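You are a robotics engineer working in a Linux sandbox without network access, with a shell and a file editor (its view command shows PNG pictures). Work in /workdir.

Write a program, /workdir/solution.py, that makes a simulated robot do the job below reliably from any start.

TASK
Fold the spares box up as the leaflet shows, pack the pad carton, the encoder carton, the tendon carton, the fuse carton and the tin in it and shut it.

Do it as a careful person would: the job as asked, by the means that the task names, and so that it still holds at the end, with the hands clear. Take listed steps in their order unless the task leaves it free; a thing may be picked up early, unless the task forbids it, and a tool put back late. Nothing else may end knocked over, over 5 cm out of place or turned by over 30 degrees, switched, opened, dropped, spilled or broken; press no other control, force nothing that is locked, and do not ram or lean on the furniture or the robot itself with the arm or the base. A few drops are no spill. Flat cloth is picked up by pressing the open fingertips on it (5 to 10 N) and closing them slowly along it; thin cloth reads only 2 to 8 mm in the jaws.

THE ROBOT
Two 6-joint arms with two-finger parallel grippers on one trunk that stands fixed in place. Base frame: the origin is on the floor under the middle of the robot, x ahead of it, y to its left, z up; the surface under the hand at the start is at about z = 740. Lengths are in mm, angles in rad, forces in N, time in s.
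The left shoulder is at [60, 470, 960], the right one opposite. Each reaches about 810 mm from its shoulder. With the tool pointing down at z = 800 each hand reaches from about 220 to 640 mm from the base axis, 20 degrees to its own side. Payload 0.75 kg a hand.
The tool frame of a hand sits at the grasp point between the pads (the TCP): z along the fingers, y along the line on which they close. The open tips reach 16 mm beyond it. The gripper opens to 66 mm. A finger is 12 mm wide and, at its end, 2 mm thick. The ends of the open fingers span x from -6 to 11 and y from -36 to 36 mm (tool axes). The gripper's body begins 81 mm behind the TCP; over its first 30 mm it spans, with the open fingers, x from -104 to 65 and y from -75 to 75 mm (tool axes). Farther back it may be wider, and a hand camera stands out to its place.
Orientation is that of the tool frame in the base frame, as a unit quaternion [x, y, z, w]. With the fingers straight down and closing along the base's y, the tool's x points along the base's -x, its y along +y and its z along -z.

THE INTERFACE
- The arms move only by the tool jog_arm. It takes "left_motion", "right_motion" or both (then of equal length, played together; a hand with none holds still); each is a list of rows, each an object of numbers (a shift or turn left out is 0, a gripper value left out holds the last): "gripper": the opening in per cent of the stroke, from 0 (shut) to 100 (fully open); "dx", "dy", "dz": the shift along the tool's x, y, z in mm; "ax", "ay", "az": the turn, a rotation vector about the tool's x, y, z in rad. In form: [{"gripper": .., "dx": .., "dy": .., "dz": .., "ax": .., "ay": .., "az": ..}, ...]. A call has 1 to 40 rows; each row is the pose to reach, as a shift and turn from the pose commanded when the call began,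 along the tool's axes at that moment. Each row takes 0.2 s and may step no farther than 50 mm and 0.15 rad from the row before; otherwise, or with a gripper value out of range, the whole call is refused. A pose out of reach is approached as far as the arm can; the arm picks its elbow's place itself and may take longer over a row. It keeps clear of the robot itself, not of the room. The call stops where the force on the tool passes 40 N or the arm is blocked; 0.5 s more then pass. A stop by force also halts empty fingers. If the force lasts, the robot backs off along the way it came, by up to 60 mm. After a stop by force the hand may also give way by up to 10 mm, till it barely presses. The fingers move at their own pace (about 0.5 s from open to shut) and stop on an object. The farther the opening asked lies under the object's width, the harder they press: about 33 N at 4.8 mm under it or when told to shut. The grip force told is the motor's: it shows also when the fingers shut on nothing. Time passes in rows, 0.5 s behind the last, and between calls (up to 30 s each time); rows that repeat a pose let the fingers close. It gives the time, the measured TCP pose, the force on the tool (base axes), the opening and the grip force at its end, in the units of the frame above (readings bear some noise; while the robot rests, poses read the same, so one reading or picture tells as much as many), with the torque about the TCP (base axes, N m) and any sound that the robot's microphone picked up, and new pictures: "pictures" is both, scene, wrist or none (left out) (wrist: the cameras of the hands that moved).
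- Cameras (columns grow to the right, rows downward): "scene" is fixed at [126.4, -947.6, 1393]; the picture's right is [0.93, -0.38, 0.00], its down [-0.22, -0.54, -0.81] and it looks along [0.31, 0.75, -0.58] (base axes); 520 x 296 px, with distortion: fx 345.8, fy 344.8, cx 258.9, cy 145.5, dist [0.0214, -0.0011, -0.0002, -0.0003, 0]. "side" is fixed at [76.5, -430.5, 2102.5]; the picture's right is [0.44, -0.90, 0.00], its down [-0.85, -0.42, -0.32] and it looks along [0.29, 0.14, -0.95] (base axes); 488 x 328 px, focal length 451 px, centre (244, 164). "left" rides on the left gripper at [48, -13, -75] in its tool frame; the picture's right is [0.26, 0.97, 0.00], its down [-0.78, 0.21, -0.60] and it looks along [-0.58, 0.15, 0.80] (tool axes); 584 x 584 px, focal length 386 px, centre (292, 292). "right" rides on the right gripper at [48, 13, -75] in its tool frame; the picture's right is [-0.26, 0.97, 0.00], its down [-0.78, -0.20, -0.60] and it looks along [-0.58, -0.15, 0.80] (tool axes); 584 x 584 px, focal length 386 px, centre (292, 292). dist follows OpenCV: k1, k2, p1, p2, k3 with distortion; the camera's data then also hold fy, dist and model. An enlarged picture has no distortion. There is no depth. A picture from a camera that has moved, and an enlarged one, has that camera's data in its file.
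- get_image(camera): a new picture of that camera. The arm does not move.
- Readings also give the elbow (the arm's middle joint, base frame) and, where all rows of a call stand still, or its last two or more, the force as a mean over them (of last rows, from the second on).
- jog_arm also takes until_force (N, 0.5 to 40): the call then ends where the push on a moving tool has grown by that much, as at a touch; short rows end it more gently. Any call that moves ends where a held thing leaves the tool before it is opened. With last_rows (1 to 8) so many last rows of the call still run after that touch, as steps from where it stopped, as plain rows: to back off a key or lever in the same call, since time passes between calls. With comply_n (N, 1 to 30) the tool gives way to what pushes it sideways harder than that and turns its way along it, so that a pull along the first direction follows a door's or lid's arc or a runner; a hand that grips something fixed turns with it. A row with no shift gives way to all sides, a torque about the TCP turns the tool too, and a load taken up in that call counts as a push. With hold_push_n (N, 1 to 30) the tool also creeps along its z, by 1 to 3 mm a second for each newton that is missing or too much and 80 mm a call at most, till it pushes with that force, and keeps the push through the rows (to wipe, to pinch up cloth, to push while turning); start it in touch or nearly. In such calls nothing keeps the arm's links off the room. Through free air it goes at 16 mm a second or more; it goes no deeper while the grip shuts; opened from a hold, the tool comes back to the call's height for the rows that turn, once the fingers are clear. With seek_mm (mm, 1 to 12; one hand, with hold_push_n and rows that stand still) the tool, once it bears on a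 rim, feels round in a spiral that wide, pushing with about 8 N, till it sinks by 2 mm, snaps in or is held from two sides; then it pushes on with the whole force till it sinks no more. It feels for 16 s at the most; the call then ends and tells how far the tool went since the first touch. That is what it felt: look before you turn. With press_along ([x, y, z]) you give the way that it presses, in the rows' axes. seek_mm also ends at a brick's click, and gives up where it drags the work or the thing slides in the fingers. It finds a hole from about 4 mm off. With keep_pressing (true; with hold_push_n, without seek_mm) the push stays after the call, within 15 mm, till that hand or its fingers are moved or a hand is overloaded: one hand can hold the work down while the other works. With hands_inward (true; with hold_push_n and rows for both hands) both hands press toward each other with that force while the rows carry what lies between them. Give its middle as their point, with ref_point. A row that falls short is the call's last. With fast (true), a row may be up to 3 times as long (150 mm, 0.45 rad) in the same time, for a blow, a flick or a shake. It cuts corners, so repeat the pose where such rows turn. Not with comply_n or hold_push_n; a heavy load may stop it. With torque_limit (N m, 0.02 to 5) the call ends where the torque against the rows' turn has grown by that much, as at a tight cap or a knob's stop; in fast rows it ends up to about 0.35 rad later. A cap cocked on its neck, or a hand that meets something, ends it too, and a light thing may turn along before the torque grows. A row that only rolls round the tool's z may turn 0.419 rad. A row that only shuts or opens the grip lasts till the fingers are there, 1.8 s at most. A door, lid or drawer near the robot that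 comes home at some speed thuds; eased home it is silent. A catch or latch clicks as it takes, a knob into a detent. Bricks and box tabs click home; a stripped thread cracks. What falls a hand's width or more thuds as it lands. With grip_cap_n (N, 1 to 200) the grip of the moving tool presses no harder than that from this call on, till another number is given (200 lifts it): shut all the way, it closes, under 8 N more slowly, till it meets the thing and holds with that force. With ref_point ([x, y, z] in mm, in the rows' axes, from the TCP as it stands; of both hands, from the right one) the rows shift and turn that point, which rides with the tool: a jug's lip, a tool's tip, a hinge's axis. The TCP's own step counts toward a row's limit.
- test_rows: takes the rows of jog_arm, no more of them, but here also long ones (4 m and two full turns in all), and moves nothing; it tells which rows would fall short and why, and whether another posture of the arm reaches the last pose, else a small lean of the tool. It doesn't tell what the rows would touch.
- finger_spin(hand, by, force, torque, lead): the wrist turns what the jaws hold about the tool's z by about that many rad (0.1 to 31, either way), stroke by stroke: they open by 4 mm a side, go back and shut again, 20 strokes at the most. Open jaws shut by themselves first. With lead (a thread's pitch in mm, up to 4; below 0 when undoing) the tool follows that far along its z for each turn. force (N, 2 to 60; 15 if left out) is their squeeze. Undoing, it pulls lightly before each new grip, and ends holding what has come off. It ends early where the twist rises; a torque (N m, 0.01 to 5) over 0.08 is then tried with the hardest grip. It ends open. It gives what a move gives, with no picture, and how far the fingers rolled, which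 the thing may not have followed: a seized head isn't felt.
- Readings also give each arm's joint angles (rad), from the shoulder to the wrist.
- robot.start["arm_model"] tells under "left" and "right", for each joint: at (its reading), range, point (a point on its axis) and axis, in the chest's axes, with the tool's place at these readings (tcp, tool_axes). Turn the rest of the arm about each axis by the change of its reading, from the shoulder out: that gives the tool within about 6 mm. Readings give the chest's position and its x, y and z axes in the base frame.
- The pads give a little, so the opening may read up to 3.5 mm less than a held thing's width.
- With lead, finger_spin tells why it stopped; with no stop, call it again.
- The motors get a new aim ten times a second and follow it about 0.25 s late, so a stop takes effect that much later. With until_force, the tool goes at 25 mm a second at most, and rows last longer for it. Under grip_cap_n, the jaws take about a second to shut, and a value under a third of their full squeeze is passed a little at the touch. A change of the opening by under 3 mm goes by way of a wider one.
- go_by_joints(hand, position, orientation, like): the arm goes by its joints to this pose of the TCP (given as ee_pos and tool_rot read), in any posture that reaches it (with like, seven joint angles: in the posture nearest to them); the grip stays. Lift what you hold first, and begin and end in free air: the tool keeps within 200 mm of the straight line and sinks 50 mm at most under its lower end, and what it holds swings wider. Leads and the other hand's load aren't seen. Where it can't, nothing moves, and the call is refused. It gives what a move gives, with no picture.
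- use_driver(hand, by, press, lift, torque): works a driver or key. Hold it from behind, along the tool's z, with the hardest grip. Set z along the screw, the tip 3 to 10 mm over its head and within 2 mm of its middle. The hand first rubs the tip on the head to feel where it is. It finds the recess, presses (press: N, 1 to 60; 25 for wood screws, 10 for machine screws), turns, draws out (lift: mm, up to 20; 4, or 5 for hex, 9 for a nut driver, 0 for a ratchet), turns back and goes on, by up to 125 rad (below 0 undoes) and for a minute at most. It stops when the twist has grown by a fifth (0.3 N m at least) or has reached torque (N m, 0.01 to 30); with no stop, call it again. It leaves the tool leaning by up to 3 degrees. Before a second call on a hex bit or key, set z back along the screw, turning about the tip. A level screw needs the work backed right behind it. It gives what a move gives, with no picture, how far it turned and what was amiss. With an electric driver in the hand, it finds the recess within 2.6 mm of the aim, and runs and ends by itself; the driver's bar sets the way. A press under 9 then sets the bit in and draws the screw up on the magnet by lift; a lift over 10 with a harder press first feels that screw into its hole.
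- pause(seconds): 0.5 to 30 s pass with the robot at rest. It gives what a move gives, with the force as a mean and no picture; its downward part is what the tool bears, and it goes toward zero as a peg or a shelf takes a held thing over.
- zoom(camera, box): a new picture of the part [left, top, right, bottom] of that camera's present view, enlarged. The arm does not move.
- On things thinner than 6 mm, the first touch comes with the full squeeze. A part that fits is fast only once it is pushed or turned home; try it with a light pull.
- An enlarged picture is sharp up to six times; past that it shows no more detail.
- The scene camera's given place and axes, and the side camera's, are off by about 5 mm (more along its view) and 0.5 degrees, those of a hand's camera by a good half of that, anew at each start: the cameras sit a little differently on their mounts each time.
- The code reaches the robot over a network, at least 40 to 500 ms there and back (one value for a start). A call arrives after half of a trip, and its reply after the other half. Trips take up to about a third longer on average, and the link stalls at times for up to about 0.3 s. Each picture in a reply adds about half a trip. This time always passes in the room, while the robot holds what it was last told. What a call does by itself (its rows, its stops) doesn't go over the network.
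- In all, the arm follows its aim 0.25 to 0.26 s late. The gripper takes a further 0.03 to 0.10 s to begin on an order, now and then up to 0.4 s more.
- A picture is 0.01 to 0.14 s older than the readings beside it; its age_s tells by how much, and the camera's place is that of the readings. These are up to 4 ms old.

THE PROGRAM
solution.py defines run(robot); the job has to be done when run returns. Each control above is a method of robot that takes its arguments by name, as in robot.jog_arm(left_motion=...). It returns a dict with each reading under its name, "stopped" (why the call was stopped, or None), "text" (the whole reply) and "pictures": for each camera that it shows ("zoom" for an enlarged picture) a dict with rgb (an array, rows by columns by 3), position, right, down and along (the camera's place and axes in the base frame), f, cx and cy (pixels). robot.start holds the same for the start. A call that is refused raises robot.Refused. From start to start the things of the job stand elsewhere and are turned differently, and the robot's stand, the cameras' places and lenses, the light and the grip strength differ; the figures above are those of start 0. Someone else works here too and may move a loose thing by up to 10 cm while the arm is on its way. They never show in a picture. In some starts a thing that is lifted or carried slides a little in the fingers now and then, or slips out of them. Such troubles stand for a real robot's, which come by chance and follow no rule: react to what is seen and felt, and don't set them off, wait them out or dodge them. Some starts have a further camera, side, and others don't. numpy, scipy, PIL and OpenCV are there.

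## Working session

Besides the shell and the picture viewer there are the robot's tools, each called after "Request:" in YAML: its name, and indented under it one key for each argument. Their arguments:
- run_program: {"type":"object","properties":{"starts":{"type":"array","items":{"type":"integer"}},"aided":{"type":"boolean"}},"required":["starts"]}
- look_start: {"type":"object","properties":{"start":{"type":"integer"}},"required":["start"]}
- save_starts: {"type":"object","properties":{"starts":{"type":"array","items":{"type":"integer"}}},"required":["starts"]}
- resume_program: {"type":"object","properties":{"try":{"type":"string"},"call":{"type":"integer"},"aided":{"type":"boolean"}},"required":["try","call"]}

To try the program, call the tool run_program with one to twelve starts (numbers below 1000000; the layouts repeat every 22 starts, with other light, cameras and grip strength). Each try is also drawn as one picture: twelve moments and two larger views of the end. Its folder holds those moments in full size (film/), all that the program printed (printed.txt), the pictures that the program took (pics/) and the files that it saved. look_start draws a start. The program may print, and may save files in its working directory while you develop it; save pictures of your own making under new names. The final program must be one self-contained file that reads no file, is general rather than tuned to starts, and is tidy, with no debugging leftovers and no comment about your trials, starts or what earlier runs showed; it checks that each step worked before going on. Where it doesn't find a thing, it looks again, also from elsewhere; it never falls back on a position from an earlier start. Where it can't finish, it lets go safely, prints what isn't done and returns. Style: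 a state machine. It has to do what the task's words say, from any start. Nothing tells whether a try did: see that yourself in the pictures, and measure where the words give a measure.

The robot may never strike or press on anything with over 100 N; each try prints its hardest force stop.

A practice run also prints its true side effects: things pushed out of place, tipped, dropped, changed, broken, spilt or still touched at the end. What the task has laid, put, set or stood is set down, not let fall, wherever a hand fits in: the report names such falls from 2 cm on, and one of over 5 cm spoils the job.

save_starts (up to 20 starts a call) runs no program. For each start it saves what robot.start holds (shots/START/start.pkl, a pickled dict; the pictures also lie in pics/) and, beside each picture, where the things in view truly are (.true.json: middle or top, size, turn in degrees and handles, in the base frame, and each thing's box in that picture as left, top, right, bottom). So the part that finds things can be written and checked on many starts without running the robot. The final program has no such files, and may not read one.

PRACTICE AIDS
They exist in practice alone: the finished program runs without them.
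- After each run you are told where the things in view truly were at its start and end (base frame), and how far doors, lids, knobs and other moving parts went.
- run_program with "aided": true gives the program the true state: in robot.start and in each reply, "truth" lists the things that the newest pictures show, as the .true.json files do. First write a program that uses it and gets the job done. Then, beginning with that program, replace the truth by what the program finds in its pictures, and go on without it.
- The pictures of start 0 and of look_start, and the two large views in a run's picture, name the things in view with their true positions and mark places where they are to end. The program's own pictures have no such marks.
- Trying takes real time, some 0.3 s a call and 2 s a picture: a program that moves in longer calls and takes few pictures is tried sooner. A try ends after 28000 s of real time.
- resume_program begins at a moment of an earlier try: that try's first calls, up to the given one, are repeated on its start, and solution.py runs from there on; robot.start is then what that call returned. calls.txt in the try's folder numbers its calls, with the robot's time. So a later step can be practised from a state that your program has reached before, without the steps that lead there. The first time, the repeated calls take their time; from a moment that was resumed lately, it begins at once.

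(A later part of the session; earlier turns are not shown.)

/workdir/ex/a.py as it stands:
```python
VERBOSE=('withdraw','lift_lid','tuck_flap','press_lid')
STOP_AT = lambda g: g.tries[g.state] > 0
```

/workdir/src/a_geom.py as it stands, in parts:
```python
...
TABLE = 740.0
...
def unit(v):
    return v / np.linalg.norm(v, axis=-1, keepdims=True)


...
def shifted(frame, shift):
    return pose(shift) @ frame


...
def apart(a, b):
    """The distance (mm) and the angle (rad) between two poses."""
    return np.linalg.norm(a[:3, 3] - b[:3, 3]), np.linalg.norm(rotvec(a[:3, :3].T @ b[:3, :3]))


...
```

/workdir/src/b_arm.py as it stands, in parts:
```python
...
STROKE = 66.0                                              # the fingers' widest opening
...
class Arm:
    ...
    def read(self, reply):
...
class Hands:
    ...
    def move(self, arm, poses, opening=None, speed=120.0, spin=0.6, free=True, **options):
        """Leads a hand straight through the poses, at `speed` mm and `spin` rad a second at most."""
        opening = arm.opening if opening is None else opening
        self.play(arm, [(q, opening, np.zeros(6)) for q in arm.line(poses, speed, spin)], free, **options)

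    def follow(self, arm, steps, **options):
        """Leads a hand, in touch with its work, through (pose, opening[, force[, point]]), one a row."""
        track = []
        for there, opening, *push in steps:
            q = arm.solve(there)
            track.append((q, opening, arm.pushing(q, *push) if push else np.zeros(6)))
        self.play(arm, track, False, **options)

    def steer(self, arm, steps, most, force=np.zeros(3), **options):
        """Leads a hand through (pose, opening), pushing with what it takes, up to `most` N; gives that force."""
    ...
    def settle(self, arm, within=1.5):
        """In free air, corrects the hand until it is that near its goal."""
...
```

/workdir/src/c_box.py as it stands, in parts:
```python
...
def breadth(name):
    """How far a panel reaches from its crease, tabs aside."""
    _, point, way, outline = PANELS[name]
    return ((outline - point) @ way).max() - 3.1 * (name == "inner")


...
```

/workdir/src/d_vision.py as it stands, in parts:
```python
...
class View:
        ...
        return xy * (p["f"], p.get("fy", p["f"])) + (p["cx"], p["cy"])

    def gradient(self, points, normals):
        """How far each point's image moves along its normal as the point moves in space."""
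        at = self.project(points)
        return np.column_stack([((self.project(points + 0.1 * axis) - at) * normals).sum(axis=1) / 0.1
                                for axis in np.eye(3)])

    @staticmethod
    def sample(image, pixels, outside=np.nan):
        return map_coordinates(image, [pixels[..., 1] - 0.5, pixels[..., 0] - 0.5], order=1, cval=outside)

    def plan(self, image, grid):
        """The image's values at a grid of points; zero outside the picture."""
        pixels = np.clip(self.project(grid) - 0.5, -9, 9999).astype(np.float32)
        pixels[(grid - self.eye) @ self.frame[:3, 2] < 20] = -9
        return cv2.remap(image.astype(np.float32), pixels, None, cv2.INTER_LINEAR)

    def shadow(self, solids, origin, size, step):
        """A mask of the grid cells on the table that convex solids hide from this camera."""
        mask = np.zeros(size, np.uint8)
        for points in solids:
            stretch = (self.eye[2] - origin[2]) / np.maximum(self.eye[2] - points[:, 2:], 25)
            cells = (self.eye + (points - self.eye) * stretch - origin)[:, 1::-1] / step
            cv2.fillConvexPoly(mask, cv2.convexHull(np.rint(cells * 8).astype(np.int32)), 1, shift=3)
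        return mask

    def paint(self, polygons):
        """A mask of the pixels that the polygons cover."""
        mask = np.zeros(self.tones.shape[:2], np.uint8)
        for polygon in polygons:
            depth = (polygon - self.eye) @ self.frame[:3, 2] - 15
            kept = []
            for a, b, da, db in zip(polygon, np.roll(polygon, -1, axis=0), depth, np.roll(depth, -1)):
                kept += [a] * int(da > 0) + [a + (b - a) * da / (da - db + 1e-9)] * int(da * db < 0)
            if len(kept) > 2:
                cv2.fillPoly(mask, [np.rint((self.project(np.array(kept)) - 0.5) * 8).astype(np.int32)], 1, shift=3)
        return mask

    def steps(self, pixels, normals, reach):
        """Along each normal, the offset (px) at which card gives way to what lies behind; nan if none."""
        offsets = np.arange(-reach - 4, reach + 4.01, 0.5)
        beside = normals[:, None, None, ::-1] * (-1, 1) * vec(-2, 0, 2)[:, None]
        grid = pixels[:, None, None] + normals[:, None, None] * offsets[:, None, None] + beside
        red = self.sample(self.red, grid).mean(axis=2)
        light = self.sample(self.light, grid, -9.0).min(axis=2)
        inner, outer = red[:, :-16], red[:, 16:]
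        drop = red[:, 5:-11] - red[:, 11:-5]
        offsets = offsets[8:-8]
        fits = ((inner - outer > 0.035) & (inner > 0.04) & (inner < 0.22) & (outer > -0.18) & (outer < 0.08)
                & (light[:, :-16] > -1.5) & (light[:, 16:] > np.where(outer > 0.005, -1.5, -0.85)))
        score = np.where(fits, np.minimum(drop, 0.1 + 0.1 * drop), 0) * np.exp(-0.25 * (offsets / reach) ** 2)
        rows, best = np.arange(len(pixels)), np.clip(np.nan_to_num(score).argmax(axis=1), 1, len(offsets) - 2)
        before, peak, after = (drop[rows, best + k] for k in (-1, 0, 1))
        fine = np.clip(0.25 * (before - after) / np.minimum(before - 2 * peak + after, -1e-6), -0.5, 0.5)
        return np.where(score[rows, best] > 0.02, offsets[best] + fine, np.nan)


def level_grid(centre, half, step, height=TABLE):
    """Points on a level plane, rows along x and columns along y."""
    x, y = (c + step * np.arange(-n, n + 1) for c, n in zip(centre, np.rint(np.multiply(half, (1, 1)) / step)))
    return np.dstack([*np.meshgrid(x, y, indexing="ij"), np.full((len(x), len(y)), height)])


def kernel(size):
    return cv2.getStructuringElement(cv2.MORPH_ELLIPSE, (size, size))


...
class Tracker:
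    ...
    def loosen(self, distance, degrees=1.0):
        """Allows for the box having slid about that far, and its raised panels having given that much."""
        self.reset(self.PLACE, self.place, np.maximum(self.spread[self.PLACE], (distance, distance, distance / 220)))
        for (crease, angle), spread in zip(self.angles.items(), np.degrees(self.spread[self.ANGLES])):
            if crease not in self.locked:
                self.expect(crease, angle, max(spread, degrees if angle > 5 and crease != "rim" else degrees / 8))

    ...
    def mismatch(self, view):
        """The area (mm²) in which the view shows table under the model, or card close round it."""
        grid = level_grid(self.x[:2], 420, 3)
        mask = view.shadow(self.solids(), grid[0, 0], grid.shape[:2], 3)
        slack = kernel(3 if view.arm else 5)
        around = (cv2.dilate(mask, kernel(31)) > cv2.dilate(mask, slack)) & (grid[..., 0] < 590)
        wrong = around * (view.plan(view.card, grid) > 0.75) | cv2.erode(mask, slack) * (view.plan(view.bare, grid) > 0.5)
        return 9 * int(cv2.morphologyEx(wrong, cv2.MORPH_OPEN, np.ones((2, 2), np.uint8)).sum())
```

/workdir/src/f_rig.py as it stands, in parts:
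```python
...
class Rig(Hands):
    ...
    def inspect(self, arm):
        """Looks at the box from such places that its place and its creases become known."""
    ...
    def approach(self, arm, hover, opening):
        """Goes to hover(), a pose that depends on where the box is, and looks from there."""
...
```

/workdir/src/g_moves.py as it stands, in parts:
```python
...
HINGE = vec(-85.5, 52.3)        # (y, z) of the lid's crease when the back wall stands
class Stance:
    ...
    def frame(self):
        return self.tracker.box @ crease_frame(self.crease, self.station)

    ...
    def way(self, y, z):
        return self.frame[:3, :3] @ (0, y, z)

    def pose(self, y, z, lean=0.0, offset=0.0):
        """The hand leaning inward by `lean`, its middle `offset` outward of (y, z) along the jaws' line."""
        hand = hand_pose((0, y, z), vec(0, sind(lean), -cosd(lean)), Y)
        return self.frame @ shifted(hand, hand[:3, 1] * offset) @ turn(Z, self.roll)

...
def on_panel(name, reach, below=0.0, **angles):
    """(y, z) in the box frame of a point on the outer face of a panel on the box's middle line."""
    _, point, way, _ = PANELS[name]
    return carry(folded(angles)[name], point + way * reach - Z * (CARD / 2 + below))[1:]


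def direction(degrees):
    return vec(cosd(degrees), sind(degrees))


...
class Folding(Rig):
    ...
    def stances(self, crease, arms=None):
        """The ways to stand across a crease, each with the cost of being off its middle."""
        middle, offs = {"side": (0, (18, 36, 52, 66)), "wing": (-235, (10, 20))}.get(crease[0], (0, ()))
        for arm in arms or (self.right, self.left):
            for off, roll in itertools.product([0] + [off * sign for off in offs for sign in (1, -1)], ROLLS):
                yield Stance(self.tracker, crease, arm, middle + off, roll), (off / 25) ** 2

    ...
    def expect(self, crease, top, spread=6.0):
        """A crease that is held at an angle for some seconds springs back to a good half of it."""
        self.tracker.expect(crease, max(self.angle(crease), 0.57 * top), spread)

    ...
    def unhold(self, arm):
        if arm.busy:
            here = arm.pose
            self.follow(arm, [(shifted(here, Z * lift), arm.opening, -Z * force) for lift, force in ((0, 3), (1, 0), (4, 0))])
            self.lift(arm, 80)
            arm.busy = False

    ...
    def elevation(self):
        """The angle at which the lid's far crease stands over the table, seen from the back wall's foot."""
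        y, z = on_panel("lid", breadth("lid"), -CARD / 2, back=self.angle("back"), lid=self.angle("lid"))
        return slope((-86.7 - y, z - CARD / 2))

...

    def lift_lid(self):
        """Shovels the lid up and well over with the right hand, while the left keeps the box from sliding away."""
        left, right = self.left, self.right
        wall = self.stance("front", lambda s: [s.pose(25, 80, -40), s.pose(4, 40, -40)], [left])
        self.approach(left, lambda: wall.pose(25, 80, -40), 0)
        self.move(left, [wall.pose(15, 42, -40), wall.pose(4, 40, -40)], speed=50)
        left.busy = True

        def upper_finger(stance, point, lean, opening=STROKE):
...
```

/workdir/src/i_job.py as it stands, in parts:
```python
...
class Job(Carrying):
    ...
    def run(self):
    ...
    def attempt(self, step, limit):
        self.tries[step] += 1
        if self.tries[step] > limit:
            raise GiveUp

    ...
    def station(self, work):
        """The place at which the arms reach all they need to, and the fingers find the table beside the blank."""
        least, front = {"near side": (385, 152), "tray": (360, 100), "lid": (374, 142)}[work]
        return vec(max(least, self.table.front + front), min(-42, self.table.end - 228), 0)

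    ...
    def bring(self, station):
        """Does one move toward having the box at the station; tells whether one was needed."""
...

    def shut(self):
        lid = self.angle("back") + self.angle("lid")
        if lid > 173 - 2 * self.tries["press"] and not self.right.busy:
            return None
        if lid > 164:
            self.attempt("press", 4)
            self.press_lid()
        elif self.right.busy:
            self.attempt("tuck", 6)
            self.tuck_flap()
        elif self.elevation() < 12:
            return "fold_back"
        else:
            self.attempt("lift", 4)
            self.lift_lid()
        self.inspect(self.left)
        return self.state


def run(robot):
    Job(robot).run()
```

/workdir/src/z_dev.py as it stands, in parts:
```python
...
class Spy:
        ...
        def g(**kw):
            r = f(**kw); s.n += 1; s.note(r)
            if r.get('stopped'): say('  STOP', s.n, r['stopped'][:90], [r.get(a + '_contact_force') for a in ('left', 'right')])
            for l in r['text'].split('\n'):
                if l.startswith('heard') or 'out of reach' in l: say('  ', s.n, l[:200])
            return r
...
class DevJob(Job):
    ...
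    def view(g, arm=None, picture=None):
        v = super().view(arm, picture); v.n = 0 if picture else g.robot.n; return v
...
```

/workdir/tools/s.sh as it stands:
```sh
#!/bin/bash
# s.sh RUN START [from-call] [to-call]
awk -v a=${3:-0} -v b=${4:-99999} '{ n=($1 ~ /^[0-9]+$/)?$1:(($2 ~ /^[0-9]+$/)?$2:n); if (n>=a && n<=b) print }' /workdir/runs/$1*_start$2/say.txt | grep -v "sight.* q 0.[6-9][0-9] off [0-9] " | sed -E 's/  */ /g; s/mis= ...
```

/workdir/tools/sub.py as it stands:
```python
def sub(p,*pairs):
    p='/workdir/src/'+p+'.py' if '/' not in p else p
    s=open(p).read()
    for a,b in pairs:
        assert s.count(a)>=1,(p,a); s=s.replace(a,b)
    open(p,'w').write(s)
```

View /workdir/out/a.png

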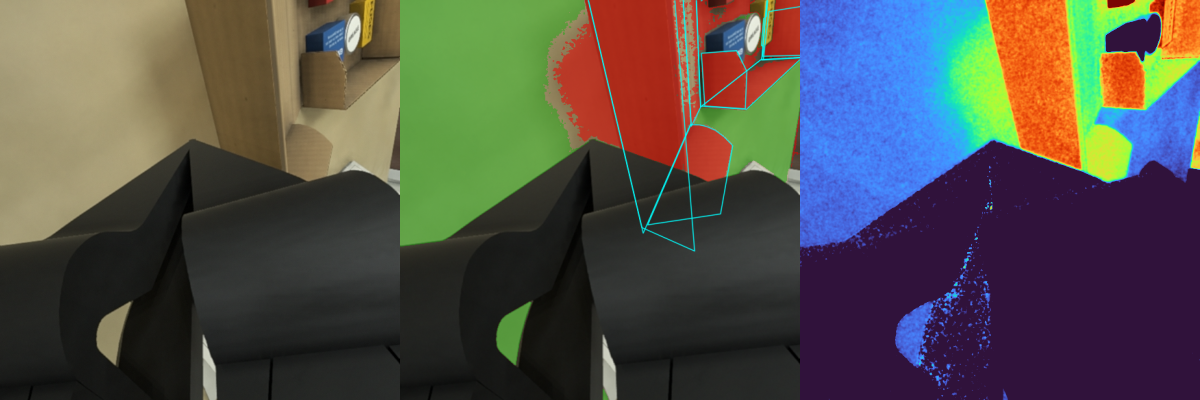

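```bash
cd /workdir; python3 - <<'E'
exec(open('/workdir/tools/sub.py').read())
sub('d_vision',('''        """The area (mm²) in which the view shows table under the model, or card close round it."""
        grid = level_grid(self.x[:2], 420, 3)
        mask = view.shadow(self.solids(), grid[0, 0], grid.shape[:2], 3)
        slack = kernel(3 if view.arm else 5)
        around = (cv2.dilate(mask, kernel(31)) > cv2.dilate(mask, slack)) & (grid[..., 0] < 590)
''','''        """The area (mm²) in which the view shows table under the model, or card close round it, shade aside."""
        grid, solids = level_grid(self.x[:2], 420, 3), self.solids()
        roofs = [solid * (1, 1, 0) + Z * TABLE for solid in solids if solid[:, 2].max() > TABLE + 20]
        mask, shade = (view.shadow(each, grid[0, 0], grid.shape[:2], 3) for each in (solids, roofs))
        slack = kernel(3 if view.arm else 5)
        near = cv2.dilate(mask, slack) | cv2.dilate(shade, kernel(17))
        around = (cv2.dilate(mask, kernel(31)) > near) & (grid[..., 0] < 590)
'''))
E
python3 tools/rp.py 078 14 676;  ./b ex/a.py 077 671
```

```text
676 True [0] err [ 3.8  0.4 -0. ] rim=78~0.0(76) lid=2~0.4(-1)
2311 lines
```

Request:
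resume_program:
  try: "077_start14"
  call: 671
  aided: true

```text
start 14: the program ran to its end; ended at 1343 s after 86 calls; force stops 0; side effects: none; picture: runs/079_start14/film.png
truly, at the start (base frame, mm): spares box middle [352.0, -164.0, 741.0], turned -176.0 degrees; pad carton middle [352.0, 107.0, 749.0], turned 105.0 degrees; spares box inside top [352.0, -166.0, 743.0], turned -176.0 degrees; encoder carton middle [333.0, 206.0, 750.0], turned 29.0 degrees; tendon carton middle [562.0, 183.0, 749.0], turned -138.0 degrees; fuse carton middle [433.0, 133.0, 749.0], turned 119.0 degrees; tin middle [636.0, 120.0, 749.0], turned 178.0 degrees; spares box right side middle [245.0, -172.0, 741.0], turned to -0.0 degrees (shut 90.0, open 0.0); spares box front wall middle [343.0, -52.0, 741.0], turned to -0.0 degrees (shut 90.0, open 0.0); spares box right front ear middle [237.0, -60.0, 741.0], turned to -0.0 degrees (shut 90.0, open 0.0); spares box wall top middle [341.0, -23.0, 741.0], turned to -0.0 degrees (shut 90.0, open 0.0); spares box back wall middle [361.0, -276.0, 741.0], turned to -0.0 degrees (shut 90.0, open 0.0); spares box left side middle [459.0, -155.0, 741.0], turned to -0.0 degrees (shut 90.0, open 0.0); spares box inner wall middle [339.0, 5.0, 741.0], turned to -0.0 degrees (shut 90.0, open 0.0); spares box right back ear middle [254.0, -284.0, 741.0], turned to 0.0 degrees (shut 90.0, open 0.0); spares box left front ear middle [450.0, -43.0, 741.0], turned to -0.0 degrees (shut 90.0, open 0.0)
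truly, at the end (base frame, mm): spares box middle [382.0, -27.0, 741.0], turned 178.0 degrees; pad carton middle [347.0, -62.0, 752.0], turned -91.0 degrees; spares box inside top [382.0, -29.0, 743.0], turned 178.0 degrees; encoder carton middle [411.0, -77.0, 753.0], turned -91.0 degrees; tendon carton middle [350.0, 9.0, 752.0], turned -91.0 degrees; fuse carton middle [410.0, 22.0, 752.0], turned 0.0 degrees; tin middle [412.0, -23.0, 752.0], turned 104.0 degrees; spares box lid middle [378.0, -141.0, 862.0], turned to 43.5 degrees (shut 90.0, open 0.0); spares box lid flap middle [379.0, -117.0, 952.0], turned to 63.1 degrees (shut 90.0, open 0.0); spares box right lid wing middle [301.0, -119.0, 864.0], turned to 88.1 degrees (shut 90.0, open 0.0); spares box left lid wing middle [456.0, -124.0, 864.0], turned to 90.5 degrees (shut 90.0, open 0.0); tennis ball middle [449.0, -665.0, 777.0], turned -67.0 degrees; spares box back wall middle [378.0, -130.0, 761.0], turned to 50.0 degrees (shut 90.0, open 0.0); spares box right back ear middle [325.0, -110.0, 768.0], turned to 86.0 degrees (shut 90.0, open 0.0); small white tray middle [449.0, -665.0, 751.0], turned -67.0 degrees; spares box left back ear middle [433.0, -114.0, 768.0], turned to 85.9 degrees (shut 90.0, open 0.0)
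truly, parts that move: spares box right side turns from 90 (shut) to 0 (open) degrees: -0 at the start, -0 to 88.5 on the way, 88.5 at the end; spares box front wall turns from 90 (shut) to 0 (open) degrees: -0 at the start, -0 to 89.7 on the way, 89.6 at the end; spares box right front ear turns from 90 (shut) to 0 (open) degrees: -0 at the start, -0 to -0 on the way, -0 at the end; spares box wall top turns from 90 (shut) to 0 (open) degrees: -0 at the start, -0 to 76.3 on the way, 75.9 at the end; spares box back wall turns from 90 (shut) to 0 (open) degrees: -0 at the start, -0 to 90.5 on the way, 50 at the end; spares box left side turns from 90 (shut) to 0 (open) degrees: -0 at the start, -0 to 88.6 on the way, 88.5 at the end; spares box inner wall turns from 90 (shut) to 0 (open) degrees: -0 at the start, -0 to 103.1 on the way, 103.1 at the end; spares box right back ear turns from 90 (shut) to 0 (open) degrees: 0 at the start, 0 to 90.1 on the way, 86 at the end
Not done: shutting the lid.
```

```bash
cd /workdir; W=220 tools/s.sh 079 14 | sed -E 's/ (s[+-]|inner|rim|front)=[0-9.]+(\([0-9]+\))?//g'
```

```text
671 t=1196 shut lift_lid
 stance l front 0 0 
 672 l free at [1. 111.3 80.5] d [1. -0.3 0.5] w=0.1/0 g=21.8 | flap=58 w-=88 [376, -31]
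 673 look l mis=[54] box [376. -29.8 -2.] err [0. 1.2 -0.] back=21 flap=59 w+=91 w-=87
 674 l free at [2.5 90.5 40.9] d [2.5 -0.1 0.9] w=0.1/0 g=22.4 | back=21 flap=58 [376, -31]
 stance r back 0 3 
 675 r free at [-1.8 -322.7 98.8] d [-1.8 0.7 -1.9] w=0.2/0 g=24.9 | flap=58 w+=91 w-=88 [376, -31]
 676 look r box [379.7 -30.2 -2.1] err [3.7 0.8 -0.1] back=19 flap=59 w+=91 w-=87
 677 r free at [-0.1 -326.3 91.8] d [-0.1 0.6 -0.9] w=0.2/0 g=24.5 | flap=58 w+=91 [376, -31]
 678 look r box [379.7 -29.9 -2.] err [3.7 1.1 0.] back=19 flap=59 w+=91 w-=87
 679 r free at [0.5 -293.4 42.2] d [0.5 -1.5 -0.2] w=0.2/0 g=24.3 | flap=58 w+=91 w-=88 [376, -31]
 680 r at [0.4 -117.1 168.2] d [0.4 -1.2 -0.5] w=66/66 g=0.1 | lid=9 flap=58 w+=91 w-=88 [375, -29]
 681 r at [0.4 -112.8 80.3] d [0.4 -1.6 0.5] w=66.1/66 g=0 | back=85 lid=7 w+=91 [375, -29]
 682 r at [3.9 -66.3 64.8] d [3.9 -0.2 3.4] w=66.1/66 g=0 | back=90 lid=51 flap=57 [377, -28]
 683 l free [other w=66.1 g=0.2] at [2.4 141.6 152.8] d [2.4 0. 2.8] w=0.1/0 g=21.7 | back=90 lid=51 flap=57 w+=91 w-=88 [377, -28]
 684 look l box [378.3 -24.9 -1.6] err [1.3 3.1 -0.6] back=89 lid=53(51) flap=58 w+=90 w-=87
684 t=1220 shut tuck_flap
 stance l front 0 0 
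 685 l free [other w=66.1 g=0] at [3.2 73.2 180.8] d [3.2 -0.5 -0.5] w=0.1/0 g=21.8 | back=90 lid=51 flap=57 w+=91 w-=88 [377, -27]
 686 look l box [378.6 -25.3 -1.5] err [1.6 1.7 -0.5] back=91 lid=50 flap=58 w+=90 w-=87
 687 l free [other w=66.1 g=0] at [2.9 65.1 160.8] d [2.9 1.5 0.9] w=0.1/0 g=21.3 | back=90 lid=51 flap=57 w+=91 w-=88 [377, -27]
 688 l free [other w=66.1 g=0.1] at [2.4 63.8 160.2] d [2.4 0.2 0.3] w=0.1/0 g=21.9 | back=90 lid=51 flap=57 w+=91 w-=88 [377, -27]
 689 l free [other w=66.1 g=0] at [0.5 63.6 160.2] d [0.5 0.1 0.3] w=0.1/0 g=22.3 | back=90 lid=51 flap=57 w+=91 w-=88 [377, -27]
 690 l [other w=66.1 g=0] at [-0.6 66.8 135.7] d [-0.6 -1.2 -0.6] w=0.1/0 g=21.9 | back=90 lid=54 flap=59 w+=91 w-=88 [377, -27]
 691 l [other w=66.1 g=0.1] at [0.3 51.7 121.] d [0.3 -3.3 -0.3] w=0.1/0 g=22.3 | back=85 lid=60 flap=100 w+=91 w-=88 [378, -28]
 692 l [other w=66.1 g=0.1] at [1.9 62.2 69.8] d [1.9 -8.5 8.1] w=0.1/0 g=22.1 | back=86 lid=75 flap=107 [380, -29]
 693 l [other w=66.1 g=0] at [2.9 84.9 75.9] d [1. -2.3 0.1] w=0.1/0 g=22.4 | back=87 lid=74 flap=68 [380, -30]
 694 l free [other w=66.1 g=0.1] at [1.5 120.2 129.9] d [1.5 -1.4 -0.1] w=0.1/0 g=22.2 | back=86 lid=60 flap=60 w+=91 w-=88 [380, -29]
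 695 look l mis=[594] box [377.7 -26.5 -1.9] err [-2.3 2.5 0.1] back=91(86) lid=55(60) flap=112(60) w+=90 w-=87
695 t=1236 shut tuck_flap
 stance l front 0 0 
 696 l free [other w=66.1 g=0.1] at [-1.7 86.4 134.3] d [-1.7 -3.2 0.] w=0.1/0 g=21.5 | back=86 lid=60 flap=60 w+=91 w-=88 [380, -29]
 697 look l box [378.4 -26.6 -1.9] err [-1.6 2.4 0.1] back=90(86) lid=56(60) flap=112(60) w+=90 w-=87
 698 l free [other w=66.1 g=0.1] at [1.4 64.3 128.4] d [1.4 -0.7 -0.8] w=0.1/0 g=22.1 | back=86 lid=60 flap=67 w+=91 w-=88 [380, -29]
 699 l free [other w=66.1 g=0.1] at [-1.2 65. 129.5] d [-1.2 0. 0.4] w=0.1/0 g=22.6 | back=86 lid=60 flap=64 w+=91 w-=88 [380, -28]
 700 l [other w=66.1 g=0.1] at [2.3 62.5 114.3] d [2.3 2.3 0.3] w=0.1/0 g=22.4 | back=84 lid=66 flap=80 w+=91 [380, -28]
 701 l [other w=66.1 g=0.1] at [2.1 56.7 112.] d [2.1 -2.8 0.9] w=0.1/0 g=22 | back=84 lid=66 flap=98 w+=91 [380, -28]
 702 l [other w=66.1 g=0.1] at [1.7 61.5 70.3] d [1.7 -9.2 8.6] w=0.1/0 g=22.2 | back=86 lid=74 flap=109 [381, -30]
 703 l [other w=66.1 g=0] at [2.4 85.4 76.7] d [0.8 -1. 0.4] w=0.1/0 g=22.2 | back=87 lid=73 flap=71 [381, -30]
 704 l free [other w=66.1 g=0] at [1.1 122.2 131.2] d [1.1 0.6 1.2] w=0.1/0 g=21.6 | back=86 lid=61 flap=62 w+=90 w-=88 [381, -29]
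 705 look l mis=[234] box [373.3 -27.2 -1.7] err [-7.7 1.8 0.3] back=90(86) lid=57(61) flap=106(62) w+=90 w-=87
705 t=1250 shut tuck_flap
 stance l front 0 0 
 706 l free [other w=66.1 g=0.1] at [0. 91.4 136.6] d [0. -0.6 1.2] w=0.1/0 g=21.9 | back=86 lid=61 flap=62 w+=90 w-=88 [381, -29]
 707 look l mis=[72] box [373.8 -27.2 -1.7] err [-7.2 1.8 0.3] back=89(86) lid=57(61) flap=106(62) w+=90 w-=87
 708 l free [other w=66.1 g=0] at [-0.1 65.2 130.3] d [-0.1 -2.5 1.6] w=0.1/0 g=22.1 | back=86 lid=61 flap=62 w+=90 w-=88 [381, -29]
 709 l free [other w=66.1 g=0.1] at [-1.3 68.8 125.6] d [-1.3 1.2 -3.2] w=0.1/0 g=22.2 | back=86 lid=61 flap=62 w+=90 w-=88 [381, -29]
 710 l free [other w=66.1 g=0.1] at [1.6 67.7 129.8] d [1.6 0. 1.] w=0.1/0 g=21.9 | back=86 lid=61 flap=62 w+=90 w-=88 [381, -29]
 711 l free [other w=66.1 g=0] at [0.2 69.5 126.2] d [0.2 1.9 -2.6] w=0.1/0 g=22.2 | back=86 lid=61 flap=62 w+=90 w-=88 [381, -29]
 712 l [other w=66.1 g=0] at [1.4 64.9 112.] d [1.4 1.9 -0.4] w=0.1/0 g=21.9 | back=86 lid=66 flap=80 w+=90 [381, -29]
 713 l [other w=66.1 g=0] at [0.2 57.2 110.5] d [0.2 -3.1 1.5] w=0.1/0 g=22 | back=84 lid=66 flap=100 w+=90 [380, -28]
 714 l [other w=66.1 g=0.1] at [0.4 63.1 70.4] d [0.4 -7.6 8.7] w=0.1/0 g=22.2 | back=86 lid=74 flap=108 [381, -30]
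 715 l [other w=66.1 g=0] at [1.3 87.8 76.1] d [0.9 -0.2 -0.2] w=0.1/0 g=20.9 | back=87 lid=73 flap=70 [381, -30]
 716 l free [other w=66.1 g=0] at [-1. 121.5 129.7] d [-1. -0.1 -0.3] w=0.1/0 g=22.2 | back=86 lid=61 flap=63 w+=90 w-=88 [381, -29]
 718 look l box [383. -28.8 -1.6] err [2. 0.2 0.4] back=89(86) lid=58(61) flap=67(63) w+=90 w-=87
718 t=1269 shut tuck_flap
 stance l front 0 0 
 719 l free [other w=66.1 g=0] at [1. 87.7 160.8] d [1. 0.4 -1.4] w=0.1/0 g=22.5 | back=86 lid=61 flap=63 w+=90 w-=88 [381, -29]
 720 look l box [381.1 -27.2 -1.5] err [0.1 1.8 0.5] back=89(86) lid=58(61) flap=67(63) w+=90 w-=87
 721 l free [other w=66.1 g=0] at [1.1 72.4 140.1] d [1.1 -1.5 -0.4] w=0.1/0 g=22.4 | back=86 lid=61 flap=63 w+=90 w-=88 [381, -29]
 722 l free [other w=66.1 g=0] at [-0.9 73.8 139.9] d [-0.9 -0.1 -0.7] w=0.1/0 g=21.9 | back=86 lid=61 flap=63 w+=90 w-=88 [381, -29]
 723 l [other w=66.1 g=0] at [0.2 75.5 117.5] d [0.2 1.4 -0.2] w=0.1/0 g=22.5 | back=86 lid=63 flap=63 w+=90 [381, -29]
 724 l [other w=66.1 g=0] at [-0.3 60.5 108.] d [-0.3 -0.7 1.2] w=0.1/0 g=22.2 | back=84 lid=63 flap=95 w+=90 [380, -29]
 725 l [other w=66.1 g=0] at [-0. 62. 71.1] d [-0. -8.7 9.4] w=0.1/0 g=22.1 | back=85 lid=74 flap=109 [381, -30]
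 726 l [other w=66.1 g=0] at [-0.7 88.3 77.8] d [-0.6 1.3 0.7] w=0.1/0 g=22.1 | back=86 lid=73 flap=70 [381, -30]
 727 l free [other w=66.1 g=0] at [-0.4 121. 130.9] d [-0.4 -0.6 0.9] w=0.1/0 g=22.6 | back=86 lid=62 flap=63 w+=90 w-=88 [381, -29]
 728 look l mis=[36] box [381.7 -26.9 -1.4] err [0.7 2.1 0.6] back=89(86) lid=59(62) flap=85~15(63) w+=90 w-=87
 730 look l mis=[36] box [385.4 -27.7 -1.4] err [4.4 1.3 0.6] back=87 lid=61 flap=66(63) w+=91 w-=89
730 t=1290 shut tuck_flap
 stance l front 0 0 
 731 l free [other w=66.1 g=0.1] at [-1.1 89.4 159.6] d [-1.1 0.4 0.] w=0.1/0 g=22.2 | back=86 lid=62 flap=63 w+=90 w-=88 [381, -29]
 732 look l box [381.8 -27.3 -1.5] err [0.8 1.7 0.5] back=88(86) lid=60(62) flap=66(63) w+=91 w-=89
 733 l free [other w=66.1 g=0] at [-1.3 73.5 139.5] d [-1.3 -1.1 -0.2] w=0.1/0 g=22.3 | back=86 lid=62 flap=63 w+=90 w-=88 [381, -29]
 734 l free [other w=66.1 g=0] at [1.2 73.9 140.] d [1.2 -0.6 0.3] w=0.1/0 g=22 | back=86 lid=62 flap=63 w+=90 w-=88 [381, -29]
 735 l [other w=66.1 g=0.2] at [0. 75. 115.5] d [0. 0.3 -1.1] w=0.1/0 g=22.5 | back=86 lid=64 flap=65 w+=90 [381, -29]
 736 l [other w=66.1 g=0] at [1. 61.1 107.2] d [1. -0.5 1.5] w=0.1/0 g=22 | back=84 lid=64 flap=95 w+=90 [381, -28]
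 737 l [other w=66.1 g=0.1] at [0.4 63.9 70.9] d [0.4 -6.8 9.2] w=0.1/0 g=22.6 | back=86 lid=75 flap=108 [381, -29]
 738 l [other w=66.1 g=0] at [0.2 90.4 77.2] d [-0.2 1.5 0.3] w=0.1/0 g=22.8 | back=86 lid=62 flap=65 [381, -29]
 739 l free [other w=66.1 g=0] at [-0.7 122.5 131.7] d [-0.7 0.9 1.7] w=0.1/0 g=22.1 | back=86 lid=62 flap=63 w+=90 w-=88 [381, -29]
 740 look l mis=[144] box [382.7 -26.8 -1.8] err [1.7 2.2 0.2] back=88(86) lid=60(62) flap=85~15(63) w+=91 w-=89
 742 look l box [385. -27.2 -1.8] err [4. 1.8 0.2] back=87(86) lid=61 flap=69(63) w+=92(90) w-=89
742 t=1311 shut tuck_flap
 stance l front 0 0 
 743 l free [other w=66.1 g=0.1] at [-1.3 90.6 156.3] d [-1.3 0.4 -1.1] w=0.1/0 g=22.4 | back=86 lid=62 flap=63 w+=90 w-=88 [381, -29]
 744 look l box [382.2 -26.8 -1.6] err [1.2 2.2 0.4] back=88(86) lid=60(62) flap=69(63) w+=92(90) w-=89
 745 l free [other w=66.1 g=0] at [-0.4 75.3 139.1] d [-0.4 0.5 0.9] w=0.1/0 g=21.9 | back=86 lid=62 flap=63 w+=90 w-=88 [381, -29]
 746 l [other w=66.1 g=0] at [-0.4 76.6 115.] d [-0.4 2.1 -0.4] w=0.1/0 g=22 | back=86 lid=64 flap=63 w+=90 [381, -29]
 747 l [other w=66.1 g=0] at [0.1 60.8 105.9] d [0.1 -1. 0.8] w=0.1/0 g=22 | back=84 lid=64 flap=96 w+=90 [382, -28]
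 748 l [other w=66.1 g=0.1] at [-0.7 62.8 70.6] d [-0.7 -7.9 8.9] w=0.1/0 g=22.1 | back=86 lid=74 flap=108 [381, -29]
 749 l [other w=66.1 g=0.1] at [-0.9 88.7 78.2] d [-0.2 1. 1.6] w=0.1/0 g=22.2 | back=86 lid=72 flap=69 [381, -29]
 750 l free [other w=66.1 g=0.1] at [-0.5 123.6 131.7] d [-0.5 2. 1.7] w=0.1/0 g=22.2 | back=86 lid=62 flap=63 w+=90 w-=88 [381, -29]
 751 look l mis=[99] box [383. -26.5 -1.9] err [2. 2.5 0.1] back=88(86) lid=61(62) flap=85~15(63) w+=92(90) w-=89
 753 look l mis=[36] box [385.4 -27.4 -2.] err [4.4 1.6 -0.] back=86 lid=62 flap=66(63) w+=92 w-=89
753 t=1332 shut withdraw
 754 r at [0.1 -66.9 62.] d [1.3 1.1 1.2] w=66.1/66 g=0 | back=85 lid=62 flap=63 w+=90 w-=88 [382, -28]
 755 r free at [-4.2 -123.7 165.7] d [-2.2 -0.1 0.7] w=66.1/66 g=0.1 | back=53 lid=45 flap=63 w+=90 w-=88 [382, -27]
 756 l free at [-71.8 424.2 221.8] d [-1.5 -1. 1.8] w=0.1/0 g=22 | back=53 lid=45 flap=63 w+=90 w-=88 [382, -27]
 757 r free at [-44.5 -377.1 219.9] d [-2.2 -2.8 -0.1] w=66.1/66 g=0 | back=50 lid=44 flap=63 w+=90 w-=88 [382, -27]
END 757 shut t=1343 real=259 cpu=13 box [385.4 -27.4 -2.] err [3.4 -0.4 -0.] back=86(50) lid=62(44) flap=66(63) w+=92 w-=89
```

```bash
cd /workdir; python3 - <<'E'
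s=open('src/g_moves.py').read()
i=s.index('    def lift_lid(self):')
s=s[:i]+'''    @staticmethod
    def upper_finger(stance, point, lean, opening=STROKE):
        """The hand behind the box, its upper finger at a point (y, z) of the box frame."""
        return stance.pose(-86.7 - point[0], point[1], -lean, opening / 2), opening

    def on_lid(self, stance, lid, back=90, reach=55, off=0.0):
        """The hand with one finger on the lid and the other behind the back wall."""
        lean = np.interp(back + lid - 90, [30, 57, 85], [50, 41, 14])
        return self.upper_finger(stance, on_panel("lid", reach, off, back=back, lid=lid), lean)[0]

    def lift_lid(self):
        """Brings the lid up and well over with the right hand, while the left keeps the box from sliding away."""
        left, right = self.left, self.right
        wall = self.stance("front", lambda s: [s.pose(25, 80, -40), s.pose(4, 40, -40)], [left])
        self.approach(left, lambda: wall.pose(25, 80, -40), 0)
        self.move(left, [wall.pose(15, 42, -40), wall.pose(4, 40, -40)], speed=50)
        left.busy = True

        def under(stance, back, below=0.0):
            lean = np.interp(back, [15, 40], [42, 50])
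            end = on_panel("lid", breadth("lid"), back=back)
            point = end + 20 * direction(lean - 90) - (11 + below) * direction(lean)
            return self.upper_finger(stance, point, lean, np.interp(back, [35, 70], [0, STROKE]))

        start, back, lid = self.elevation(), self.angle("back"), self.angle("lid")
        shovel = np.linspace(start, 86, 24) if start < 55 else []
        stance = self.stance("back", lambda s: [under(s, angle)[0] for angle in shovel[::8]]
                             + [self.on_lid(s, angle) for angle in (0, 57, 85)], [right])
        if len(shovel):
            self.approach(right, lambda: shifted(under(stance, self.elevation(), 12)[0], stance.way(35, 50)), 0)
            self.move(right, [under(stance, self.elevation(), 12)[0]])
            path = [self.on_lid(stance, 0, 88, 120, 4), self.on_lid(stance, 0, 90, 53, 2)]
            lid = 0
        else:
            self.approach(right, lambda: self.on_lid(stance, lid, back, 75, 30), STROKE)
            path = [self.on_lid(stance, lid, back, 55, 6), self.on_lid(stance, lid - 10, 88)]
        self.tracker.expect("back", 50, 25)
        self.tracker.expect("lid", 30, 20)
        right.busy = True
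        if len(shovel):
            self.follow(right, [under(stance, angle) for angle in shovel])
        self.move(right, path, speed=60, free=False)
        self.move(right, [self.on_lid(stance, angle) for angle in np.linspace(min(lid, 50), 57, 8)], speed=30, free=False)
        self.move(left, [wall.pose(45, 60, -40), wall.pose(55, 150, -40)])
        left.busy = False
        self.tracker.expect("back", 90, 1.5)
        self.tracker.expect("lid", 54, 5)
        self.tracker.loosen(6)

    def tuck_flap(self):
        """Pushes the flap in with the left fingers, shut, while the right hand brings the lid down."""
        left, right, lean, reach = self.left, self.right, -42, 19

        def touching(stance, lid, flap, off=0.0):
            y, z = on_panel("flap", reach, off + 1.5, back=90, lid=lid, flap=flap)
            return stance.pose(y - 86.6, z, lean)

        def pushing(lid, flap, force):
            point = on_panel("flap", reach, back=90, lid=lid, flap=flap)
            return touching(stance, lid, flap), 0, stance.way(*unit(HINGE - point)) * force

        def now():
            return self.angle("back") + self.angle("lid") - 90, self.angle("flap")

        hinge = min((each for each, _ in self.stances("back", [right])), key=lambda s: apart(self.on_lid(s, 57), right.pose)[1])
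        stance = self.stance("front", lambda s: [touching(s, *now(), 35), touching(s, 62, 120), touching(s, 83, 115)], [left])
        self.approach(left, lambda: touching(stance, *now(), 35), 0)
        lid, flap = now()
        self.move(left, [touching(stance, lid, flap, 10)], speed=60)
        self.settle(left)
        self.tracker.expect("back", 70, 20)
        self.tracker.expect("lid", 65, 25)
        self.move(left, [touching(stance, lid, flap), touching(stance, lid + 5, flap + 3)], speed=25, free=False)
        self.follow(left, [pushing(lid + 6, a, np.interp(a, [flap, 110], [0.5, 3])) for a in np.linspace(flap + 6, 118, 14)])
        force = -Z * 2
        for angle in np.linspace(lid + 6, 83, 8)[1:]:
            force = self.steer(right, [(self.on_lid(hinge, angle), STROKE)] * 2, 8, force)
            self.follow(left, [pushing(angle - less, 118 - 0.3 * max(angle - 72, 0), 3) for less in (2, 0)])
        self.steer(right, [(self.on_lid(hinge, 85), STROKE)] * 2, 8, force)
        self.move(left, [shifted(left.pose, stance.way(25, 12))], speed=25, free=False)
        self.move(left, [stance.pose(20, 115, lean / 2)])

    def press_lid(self):
        """Presses the lid's front down, and takes both hands off."""
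        left, right = self.left, self.right
        stance = self.stance("front", lambda s: [s.pose(-37, 115, -10), s.pose(-37, 53, -10)], [left])
        if right.busy:
            self.move(left, [stance.pose(-30, 100, -10)], 0)
        else:
            self.approach(left, lambda: stance.pose(-37, 115, -10), 0)
        self.move(left, [stance.pose(-37, 58, -10)], speed=40, free=False)
        self.follow(left, [(stance.pose(-37, 53.5, -10), 0, -Z * force) for force in (0, 1) + (3,) * 16])
        left.busy = True
        if right.busy:
            self.move(right, [shifted(right.pose, stance.way(-0.6 * d, d)) for d in (8, 40, 95)])
            right.busy = False
        self.unhold(left)
        self.tracker.loosen(6)
        for crease, angle, spread in (("back", 88, 16), ("lid", 92, 20), ("flap", 92, 15)):
            self.tracker.expect(crease, angle, spread)
'''
open('src/g_moves.py','w').write(s)
s=open('src/i_job.py').read()
i=s.index('    def shut(self):'); j=s.index('def run(robot):')
s=s[:i]+'''    def shut(self):
        lid = self.angle("back") + self.angle("lid")
        tucked = lid > 166 and self.angle("flap") > 75
        if tucked and lid > 176 - 2 * self.tries["press"]:
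            return None
        if tucked:
            self.attempt("press", 4)
            self.press_lid()
        elif self.right.busy:
            self.tuck_flap()
            self.press_lid()
        elif self.elevation() < 12:
            return "fold_back"
        elif self.bring(self.station("lid")):
            return self.state
        else:
            self.attempt("lift", 5)
            self.lift_lid()
        self.inspect(self.left)
        return self.state


'''.replace('''        elif self.bring(self.station("lid")):
            return self.state
''','')+s[j:]
open('src/i_job.py','w').write(s)
E
cat > ex/a.py <<'E'
VERBOSE=('withdraw','lift_lid','tuck_flap','press_lid')
STOP_AT = lambda g: g.tries[g.state] > 0 or g.tries['lift']>2
E
./b ex/a.py 079 684
```

```text
2332 lines
```

Request:
resume_program:
  try: "079_start14"
  call: 684
  aided: true

```text
start 14: the program ran to its end; ended at 1280 s after 39 calls; force stops 0; side effects: none; picture: runs/080_start14/film.png
truly, at the start (base frame, mm): spares box middle [352.0, -164.0, 741.0], turned -176.0 degrees; pad carton middle [352.0, 107.0, 749.0], turned 105.0 degrees; spares box inside top [352.0, -166.0, 743.0], turned -176.0 degrees; encoder carton middle [333.0, 206.0, 750.0], turned 29.0 degrees; tendon carton middle [562.0, 183.0, 749.0], turned -138.0 degrees; fuse carton middle [433.0, 133.0, 749.0], turned 119.0 degrees; tin middle [636.0, 120.0, 749.0], turned 178.0 degrees; spares box right side middle [245.0, -172.0, 741.0], turned to -0.0 degrees (shut 90.0, open 0.0); spares box front wall middle [343.0, -52.0, 741.0], turned to -0.0 degrees (shut 90.0, open 0.0); spares box right front ear middle [237.0, -60.0, 741.0], turned to -0.0 degrees (shut 90.0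, open 0.0); spares box wall top middle [341.0, -23.0, 741.0], turned to -0.0 degrees (shut 90.0, open 0.0); spares box back wall middle [361.0, -276.0, 741.0], turned to -0.0 degrees (shut 90.0, open 0.0); spares box left side middle [459.0, -155.0, 741.0], turned to -0.0 degrees (shut 90.0, open 0.0); spares box inner wall middle [339.0, 5.0, 741.0], turned to -0.0 degrees (shut 90.0, open 0.0); spares box right back ear middle [254.0, -284.0, 741.0], turned to 0.0 degrees (shut 90.0, open 0.0); spares box left front ear middle [450.0, -43.0, 741.0], turned to -0.0 degrees (shut 90.0, open 0.0)
truly, at the end (base frame, mm): spares box middle [370.0, -24.0, 741.0], turned 178.0 degrees; pad carton middle [335.0, -59.0, 752.0], turned -91.0 degrees; spares box inside top [370.0, -26.0, 743.0], turned 178.0 degrees; encoder carton middle [398.0, -75.0, 753.0], turned -92.0 degrees; tendon carton middle [339.0, 10.0, 752.0], turned -92.0 degrees; tin middle [400.0, -21.0, 752.0], turned 103.0 degrees; spares box right lid wing middle [289.0, -104.0, 859.0], turned to 88.2 degrees (shut 90.0, open 0.0); spares box lid flap middle [367.0, -95.0, 954.0], turned to 34.4 degrees (shut 90.0, open 0.0); spares box wall top middle [373.0, 59.0, 793.0], turned to 75.7 degrees (shut 90.0, open 0.0); spares box right side middle [288.0, -21.0, 767.0], turned to 89.1 degrees (shut 90.0, open 0.0); spares box lid middle [366.0, -127.0, 860.0], turned to 52.3 degrees (shut 90.0, open 0.0); spares box inner wall middle [373.0, 55.0, 769.0], turned to 103.2 degrees (shut 90.0, open 0.0); spares box right back ear middle [313.0, -107.0, 767.0], turned to 86.3 degrees (shut 90.0, open 0.0); spares box left lid wing middle [443.0, -110.0, 859.0], turned to 90.9 degrees (shut 90.0, open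 0.0); spares box left side middle [452.0, -28.0, 767.0], turned to 89.1 degrees (shut 90.0, open 0.0); spares box back wall middle [366.0, -127.0, 761.0], turned to 49.5 degrees (shut 90.0, open 0.0)
truly, parts that move: spares box right side turns from 90 (shut) to 0 (open) degrees: -0 at the start, -0 to 89.1 on the way, 89.1 at the end; spares box front wall turns from 90 (shut) to 0 (open) degrees: -0 at the start, -0 to 89.8 on the way, 89.6 at the end; spares box right front ear turns from 90 (shut) to 0 (open) degrees: -0 at the start, -0 to 89.6 on the way, 89.6 at the end; spares box wall top turns from 90 (shut) to 0 (open) degrees: -0 at the start, -0 to 76.3 on the way, 75.7 at the end; spares box back wall turns from 90 (shut) to 0 (open) degrees: -0 at the start, -0 to 90.5 on the way, 49.5 at the end; spares box left side turns from 90 (shut) to 0 (open) degrees: -0 at the start, -0 to 89.1 on the way, 89.1 at the end; spares box inner wall turns from 90 (shut) to 0 (open) degrees: -0 at the start, -0 to 103.2 on the way, 103.2 at the end; spares box right back ear turns from 90 (shut) to 0 (open) degrees: 0 at the start, 0 to 91 on the way, 86.3 at the end
Trouble with shutting the lid: the box does not look as it should.
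```

```bash
cd /workdir; W=220 tools/s.sh 080 14 | sed -E 's/ (s[+-]|inner|rim|front)=[0-9.]+(\([0-9]+\))?//g; s/\[other[^]]*\]//' | head -70
```

```text
684 t=1220 shut tuck_flap
 stance l front 0 0 
 685 l free  at [1.9 73. 180.1] d [1.9 -0.7 -1.1] w=0.1/0 g=21.7 | back=90 lid=51 flap=57 w+=91 w-=88 [377, -27]
 686 look l box [379. -25.6 -1.6] err [2. 1.4 -0.6] back=91 lid=50 flap=58 w+=90 w-=87
 687 l free  at [2.8 64.9 159.6] d [2.8 1. 0.2] w=0.1/0 g=21.8 | back=90 lid=51 flap=57 w+=91 w-=88 [377, -27]
 688 l free  at [1.7 65.7 158.1] d [1.7 1.8 -1.2] w=0.1/0 g=22.6 | back=90 lid=51 flap=57 w+=91 w-=88 [377, -27]
 689 l free  at [-0.6 63.8 159.4] d [-0.6 -0.2 0.] w=0.1/0 g=22.9 | back=90 lid=51 flap=57 w+=91 w-=88 [377, -27]
 690 l  at [-1.2 67.5 135.7] d [-1.2 -0.8 -0.1] w=0.1/0 g=22.1 | back=90 lid=54 flap=58 w+=91 w-=88 [377, -27]
 691 l  at [-0.7 53.2 121.2] d [-0.7 -2.7 0.3] w=0.1/0 g=22.4 | back=86 lid=59 flap=98 w+=91 w-=88 [378, -28]
 F [0. 0. -2.]
 692 r at [3.5 -70.7 60.9] d [3.5 -5.3 1.1] w=65.9/66 g=0.1 | back=84 lid=66 flap=92 w+=91 w-=88 [378, -28]
 F [-0. -2.8 -1.1]
 693 l  at [0.4 55.3 110.8] d [0.4 -4.7 -1.] w=0.1/0 g=22.5 | back=84 lid=69 flap=93 w+=91 [378, -31]
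 F [1.3 3.7 -4.7]
 694 r at [5.4 -69. 58.6] d [5.4 -4. 0.2] w=65.9/66 g=0.1 | back=87 lid=68 flap=91 w+=91 [380, -30]
 F [-0. -2.8 -1.]
 695 l  at [3. 60.9 103.9] d [3. -2.5 1.5] w=0.1/0 g=22 | back=87 lid=69 flap=91 w+=91 [380, -30]
 F [0.7 4.8 -5.1]
 696 r at [5.9 -65.5 58.1] d [5.9 -0.9 1.2] w=65.4/66 g=0.2 | back=90 lid=67 flap=96 w+=91 [380, -30]
 F [-0. -2.9 -0.8]
 697 l  at [3.3 63.8 95.7] d [3.3 -2.5 2.9] w=0.1/0 g=22.2 | back=88 lid=71 flap=96 w+=91 [380, -30]
 F [-1. 3.8 -4.2]
 698 r at [3.9 -68.9 55.1] d [3.9 -4.6 -0.3] w=65.9/66 g=0.2 | back=86 lid=77 flap=75 w+=91 [379, -31]
 F [-0. -2.9 -0.6]
 699 l  at [-3.5 57.9 89.3] d [-3.5 -10.7 6.2] w=0.1/0 g=22.1 | back=90 lid=76 flap=58 w+=91 [370, -28]
 F [-1. 5.5 -5.]
 700 r at [-10. -56. 51.4] d [-10. 8.1 -2.6] w=65.9/66 g=0.1 | back=90 lid=77 flap=58 w+=91 e+-=91 e--=91 [369, -23]
 F [-0. -3. -0.4]
 701 l  at [-3.6 57.9 81.6] d [-3.6 -12.7 8.4] w=0.1/0 g=22.2 | back=90 lid=78 flap=58 w+=91 e+-=91 e--=91 [369, -23]
 F [-0.8 2.2 -2.4]
 702 r at [-9.3 -58.8 51.5] d [-9.3 5.2 -1.] w=65.9/66 g=0.1 | back=90 lid=80 flap=58 w+=91 [369, -23]
 F [-0. -3. -0.2]
 703 l  at [-2.7 58.9 73.3] d [-2.7 -13.1 10.1] w=0.1/0 g=22 | back=90 lid=82 flap=58 w+=91 [369, -23]
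 F [0.9 1.5 -2.4]
 704 r at [1.3 -61.9 51.4] d [1.3 2.1 0.5] w=65.9/66 g=0.3 | back=90 lid=82 flap=58 w+=91 [369, -23]
 F [-0. -3. -0.]
 705 l  at [-2.1 59.1 66.4] d [-2.1 -13.6 13.4] w=0.1/0 g=22.3 | back=90 lid=84 flap=53 w+=91 [369, -23]
 F [-0.2 -0.1 -1.3]
 706 r at [-1.4 -65.9 48.9] d [-1.4 -1.8 -1.2] w=65.9/66 g=0 | back=90 lid=85 flap=51 w+=91 [369, -23]
 707 l  at [-3.6 83.6 76.7] d [-1.2 -0.9 -1.] w=0.1/0 g=22.2 | back=90 lid=86 flap=42 w+=91 e+-=91 e--=91 [369, -23]
 708 l free  at [-0.3 103.6 117.5] d [-0.3 -3. 2.5] w=0.1/0 g=22 | back=90 lid=86 flap=42 w+=91 e+-=91 e--=91 [369, -23]
708 t=1248 shut press_lid
 stance l front 0 0 
 709 l free  at [-1.7 54.7 102.6] d [-1.7 -1.9 2.6] w=0.1/0 g=22.4 | back=90 lid=86 flap=42 w+=91 e+-=91 e--=91 [369, -23]
 710 l  at [-2.2 49.3 59.5] d [-2.2 -0.3 1.5] w=0.1/0 g=21.5 | back=90 lid=87 flap=35 w+=91 [369, -23]
 711 l  at [-1. 47.6 55.7] d [-1. -2. 2.2] w=0.1/0 g=21.7 | back=90 lid=88 flap=16 w+=91 [370, -24]
 712 r free at [-1.7 -124. 142.4] d [0.4 -0.1 1.2] w=65.9/66 g=0.1 | lid=88 flap=16 w+=91 w-=88 [370, -24]
 713 l at [-0.8 46.9 59.8] d [0.3 -0.6 0.1] w=0.1/0 g=21.9 | lid=87 flap=33 w+=91 w-=88 [370, -24]
 714 l free at [-1.5 45.7 142.] d [-0.5 -1.9 2.3] w=0.1/0 g=21.9 | back=83 lid=63 flap=34 w+=91 w-=88 [370, -24]
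 716 look l mis=[5337] box [371.3 -27.8 -2.3] err [1.3 -3.8 -0.3] back=89~5(83) lid=56~5(63) flap=92~15(34) w+=90 w-=87
716 t=1262 shut withdraw
 717 l free at [-60. 423.8 222.2] d [0.8 -0.2 2.2] w=0.1/0 g=22.3 | back=50 lid=52 flap=34 w+=91 w-=88 [370, -24]
717 t=1266 shut survey
 723 look srl mis=[0, 0, 0] box [374. -24.8 -2.8] err [4. -0.8 -0.8] back=51 lid=51(52) flap=38(34) e+-=79 w+=91 e--=78(86) w-=87(88)
END 723 shut t=1280 real=112 cpu=9 box [374. -24.8 -2.8] err [4. -0.8 -0.8] back=51 lid=51(52) flap=38(34) e+-=79 w+=91 e--=78(86) w-=87(88)
```

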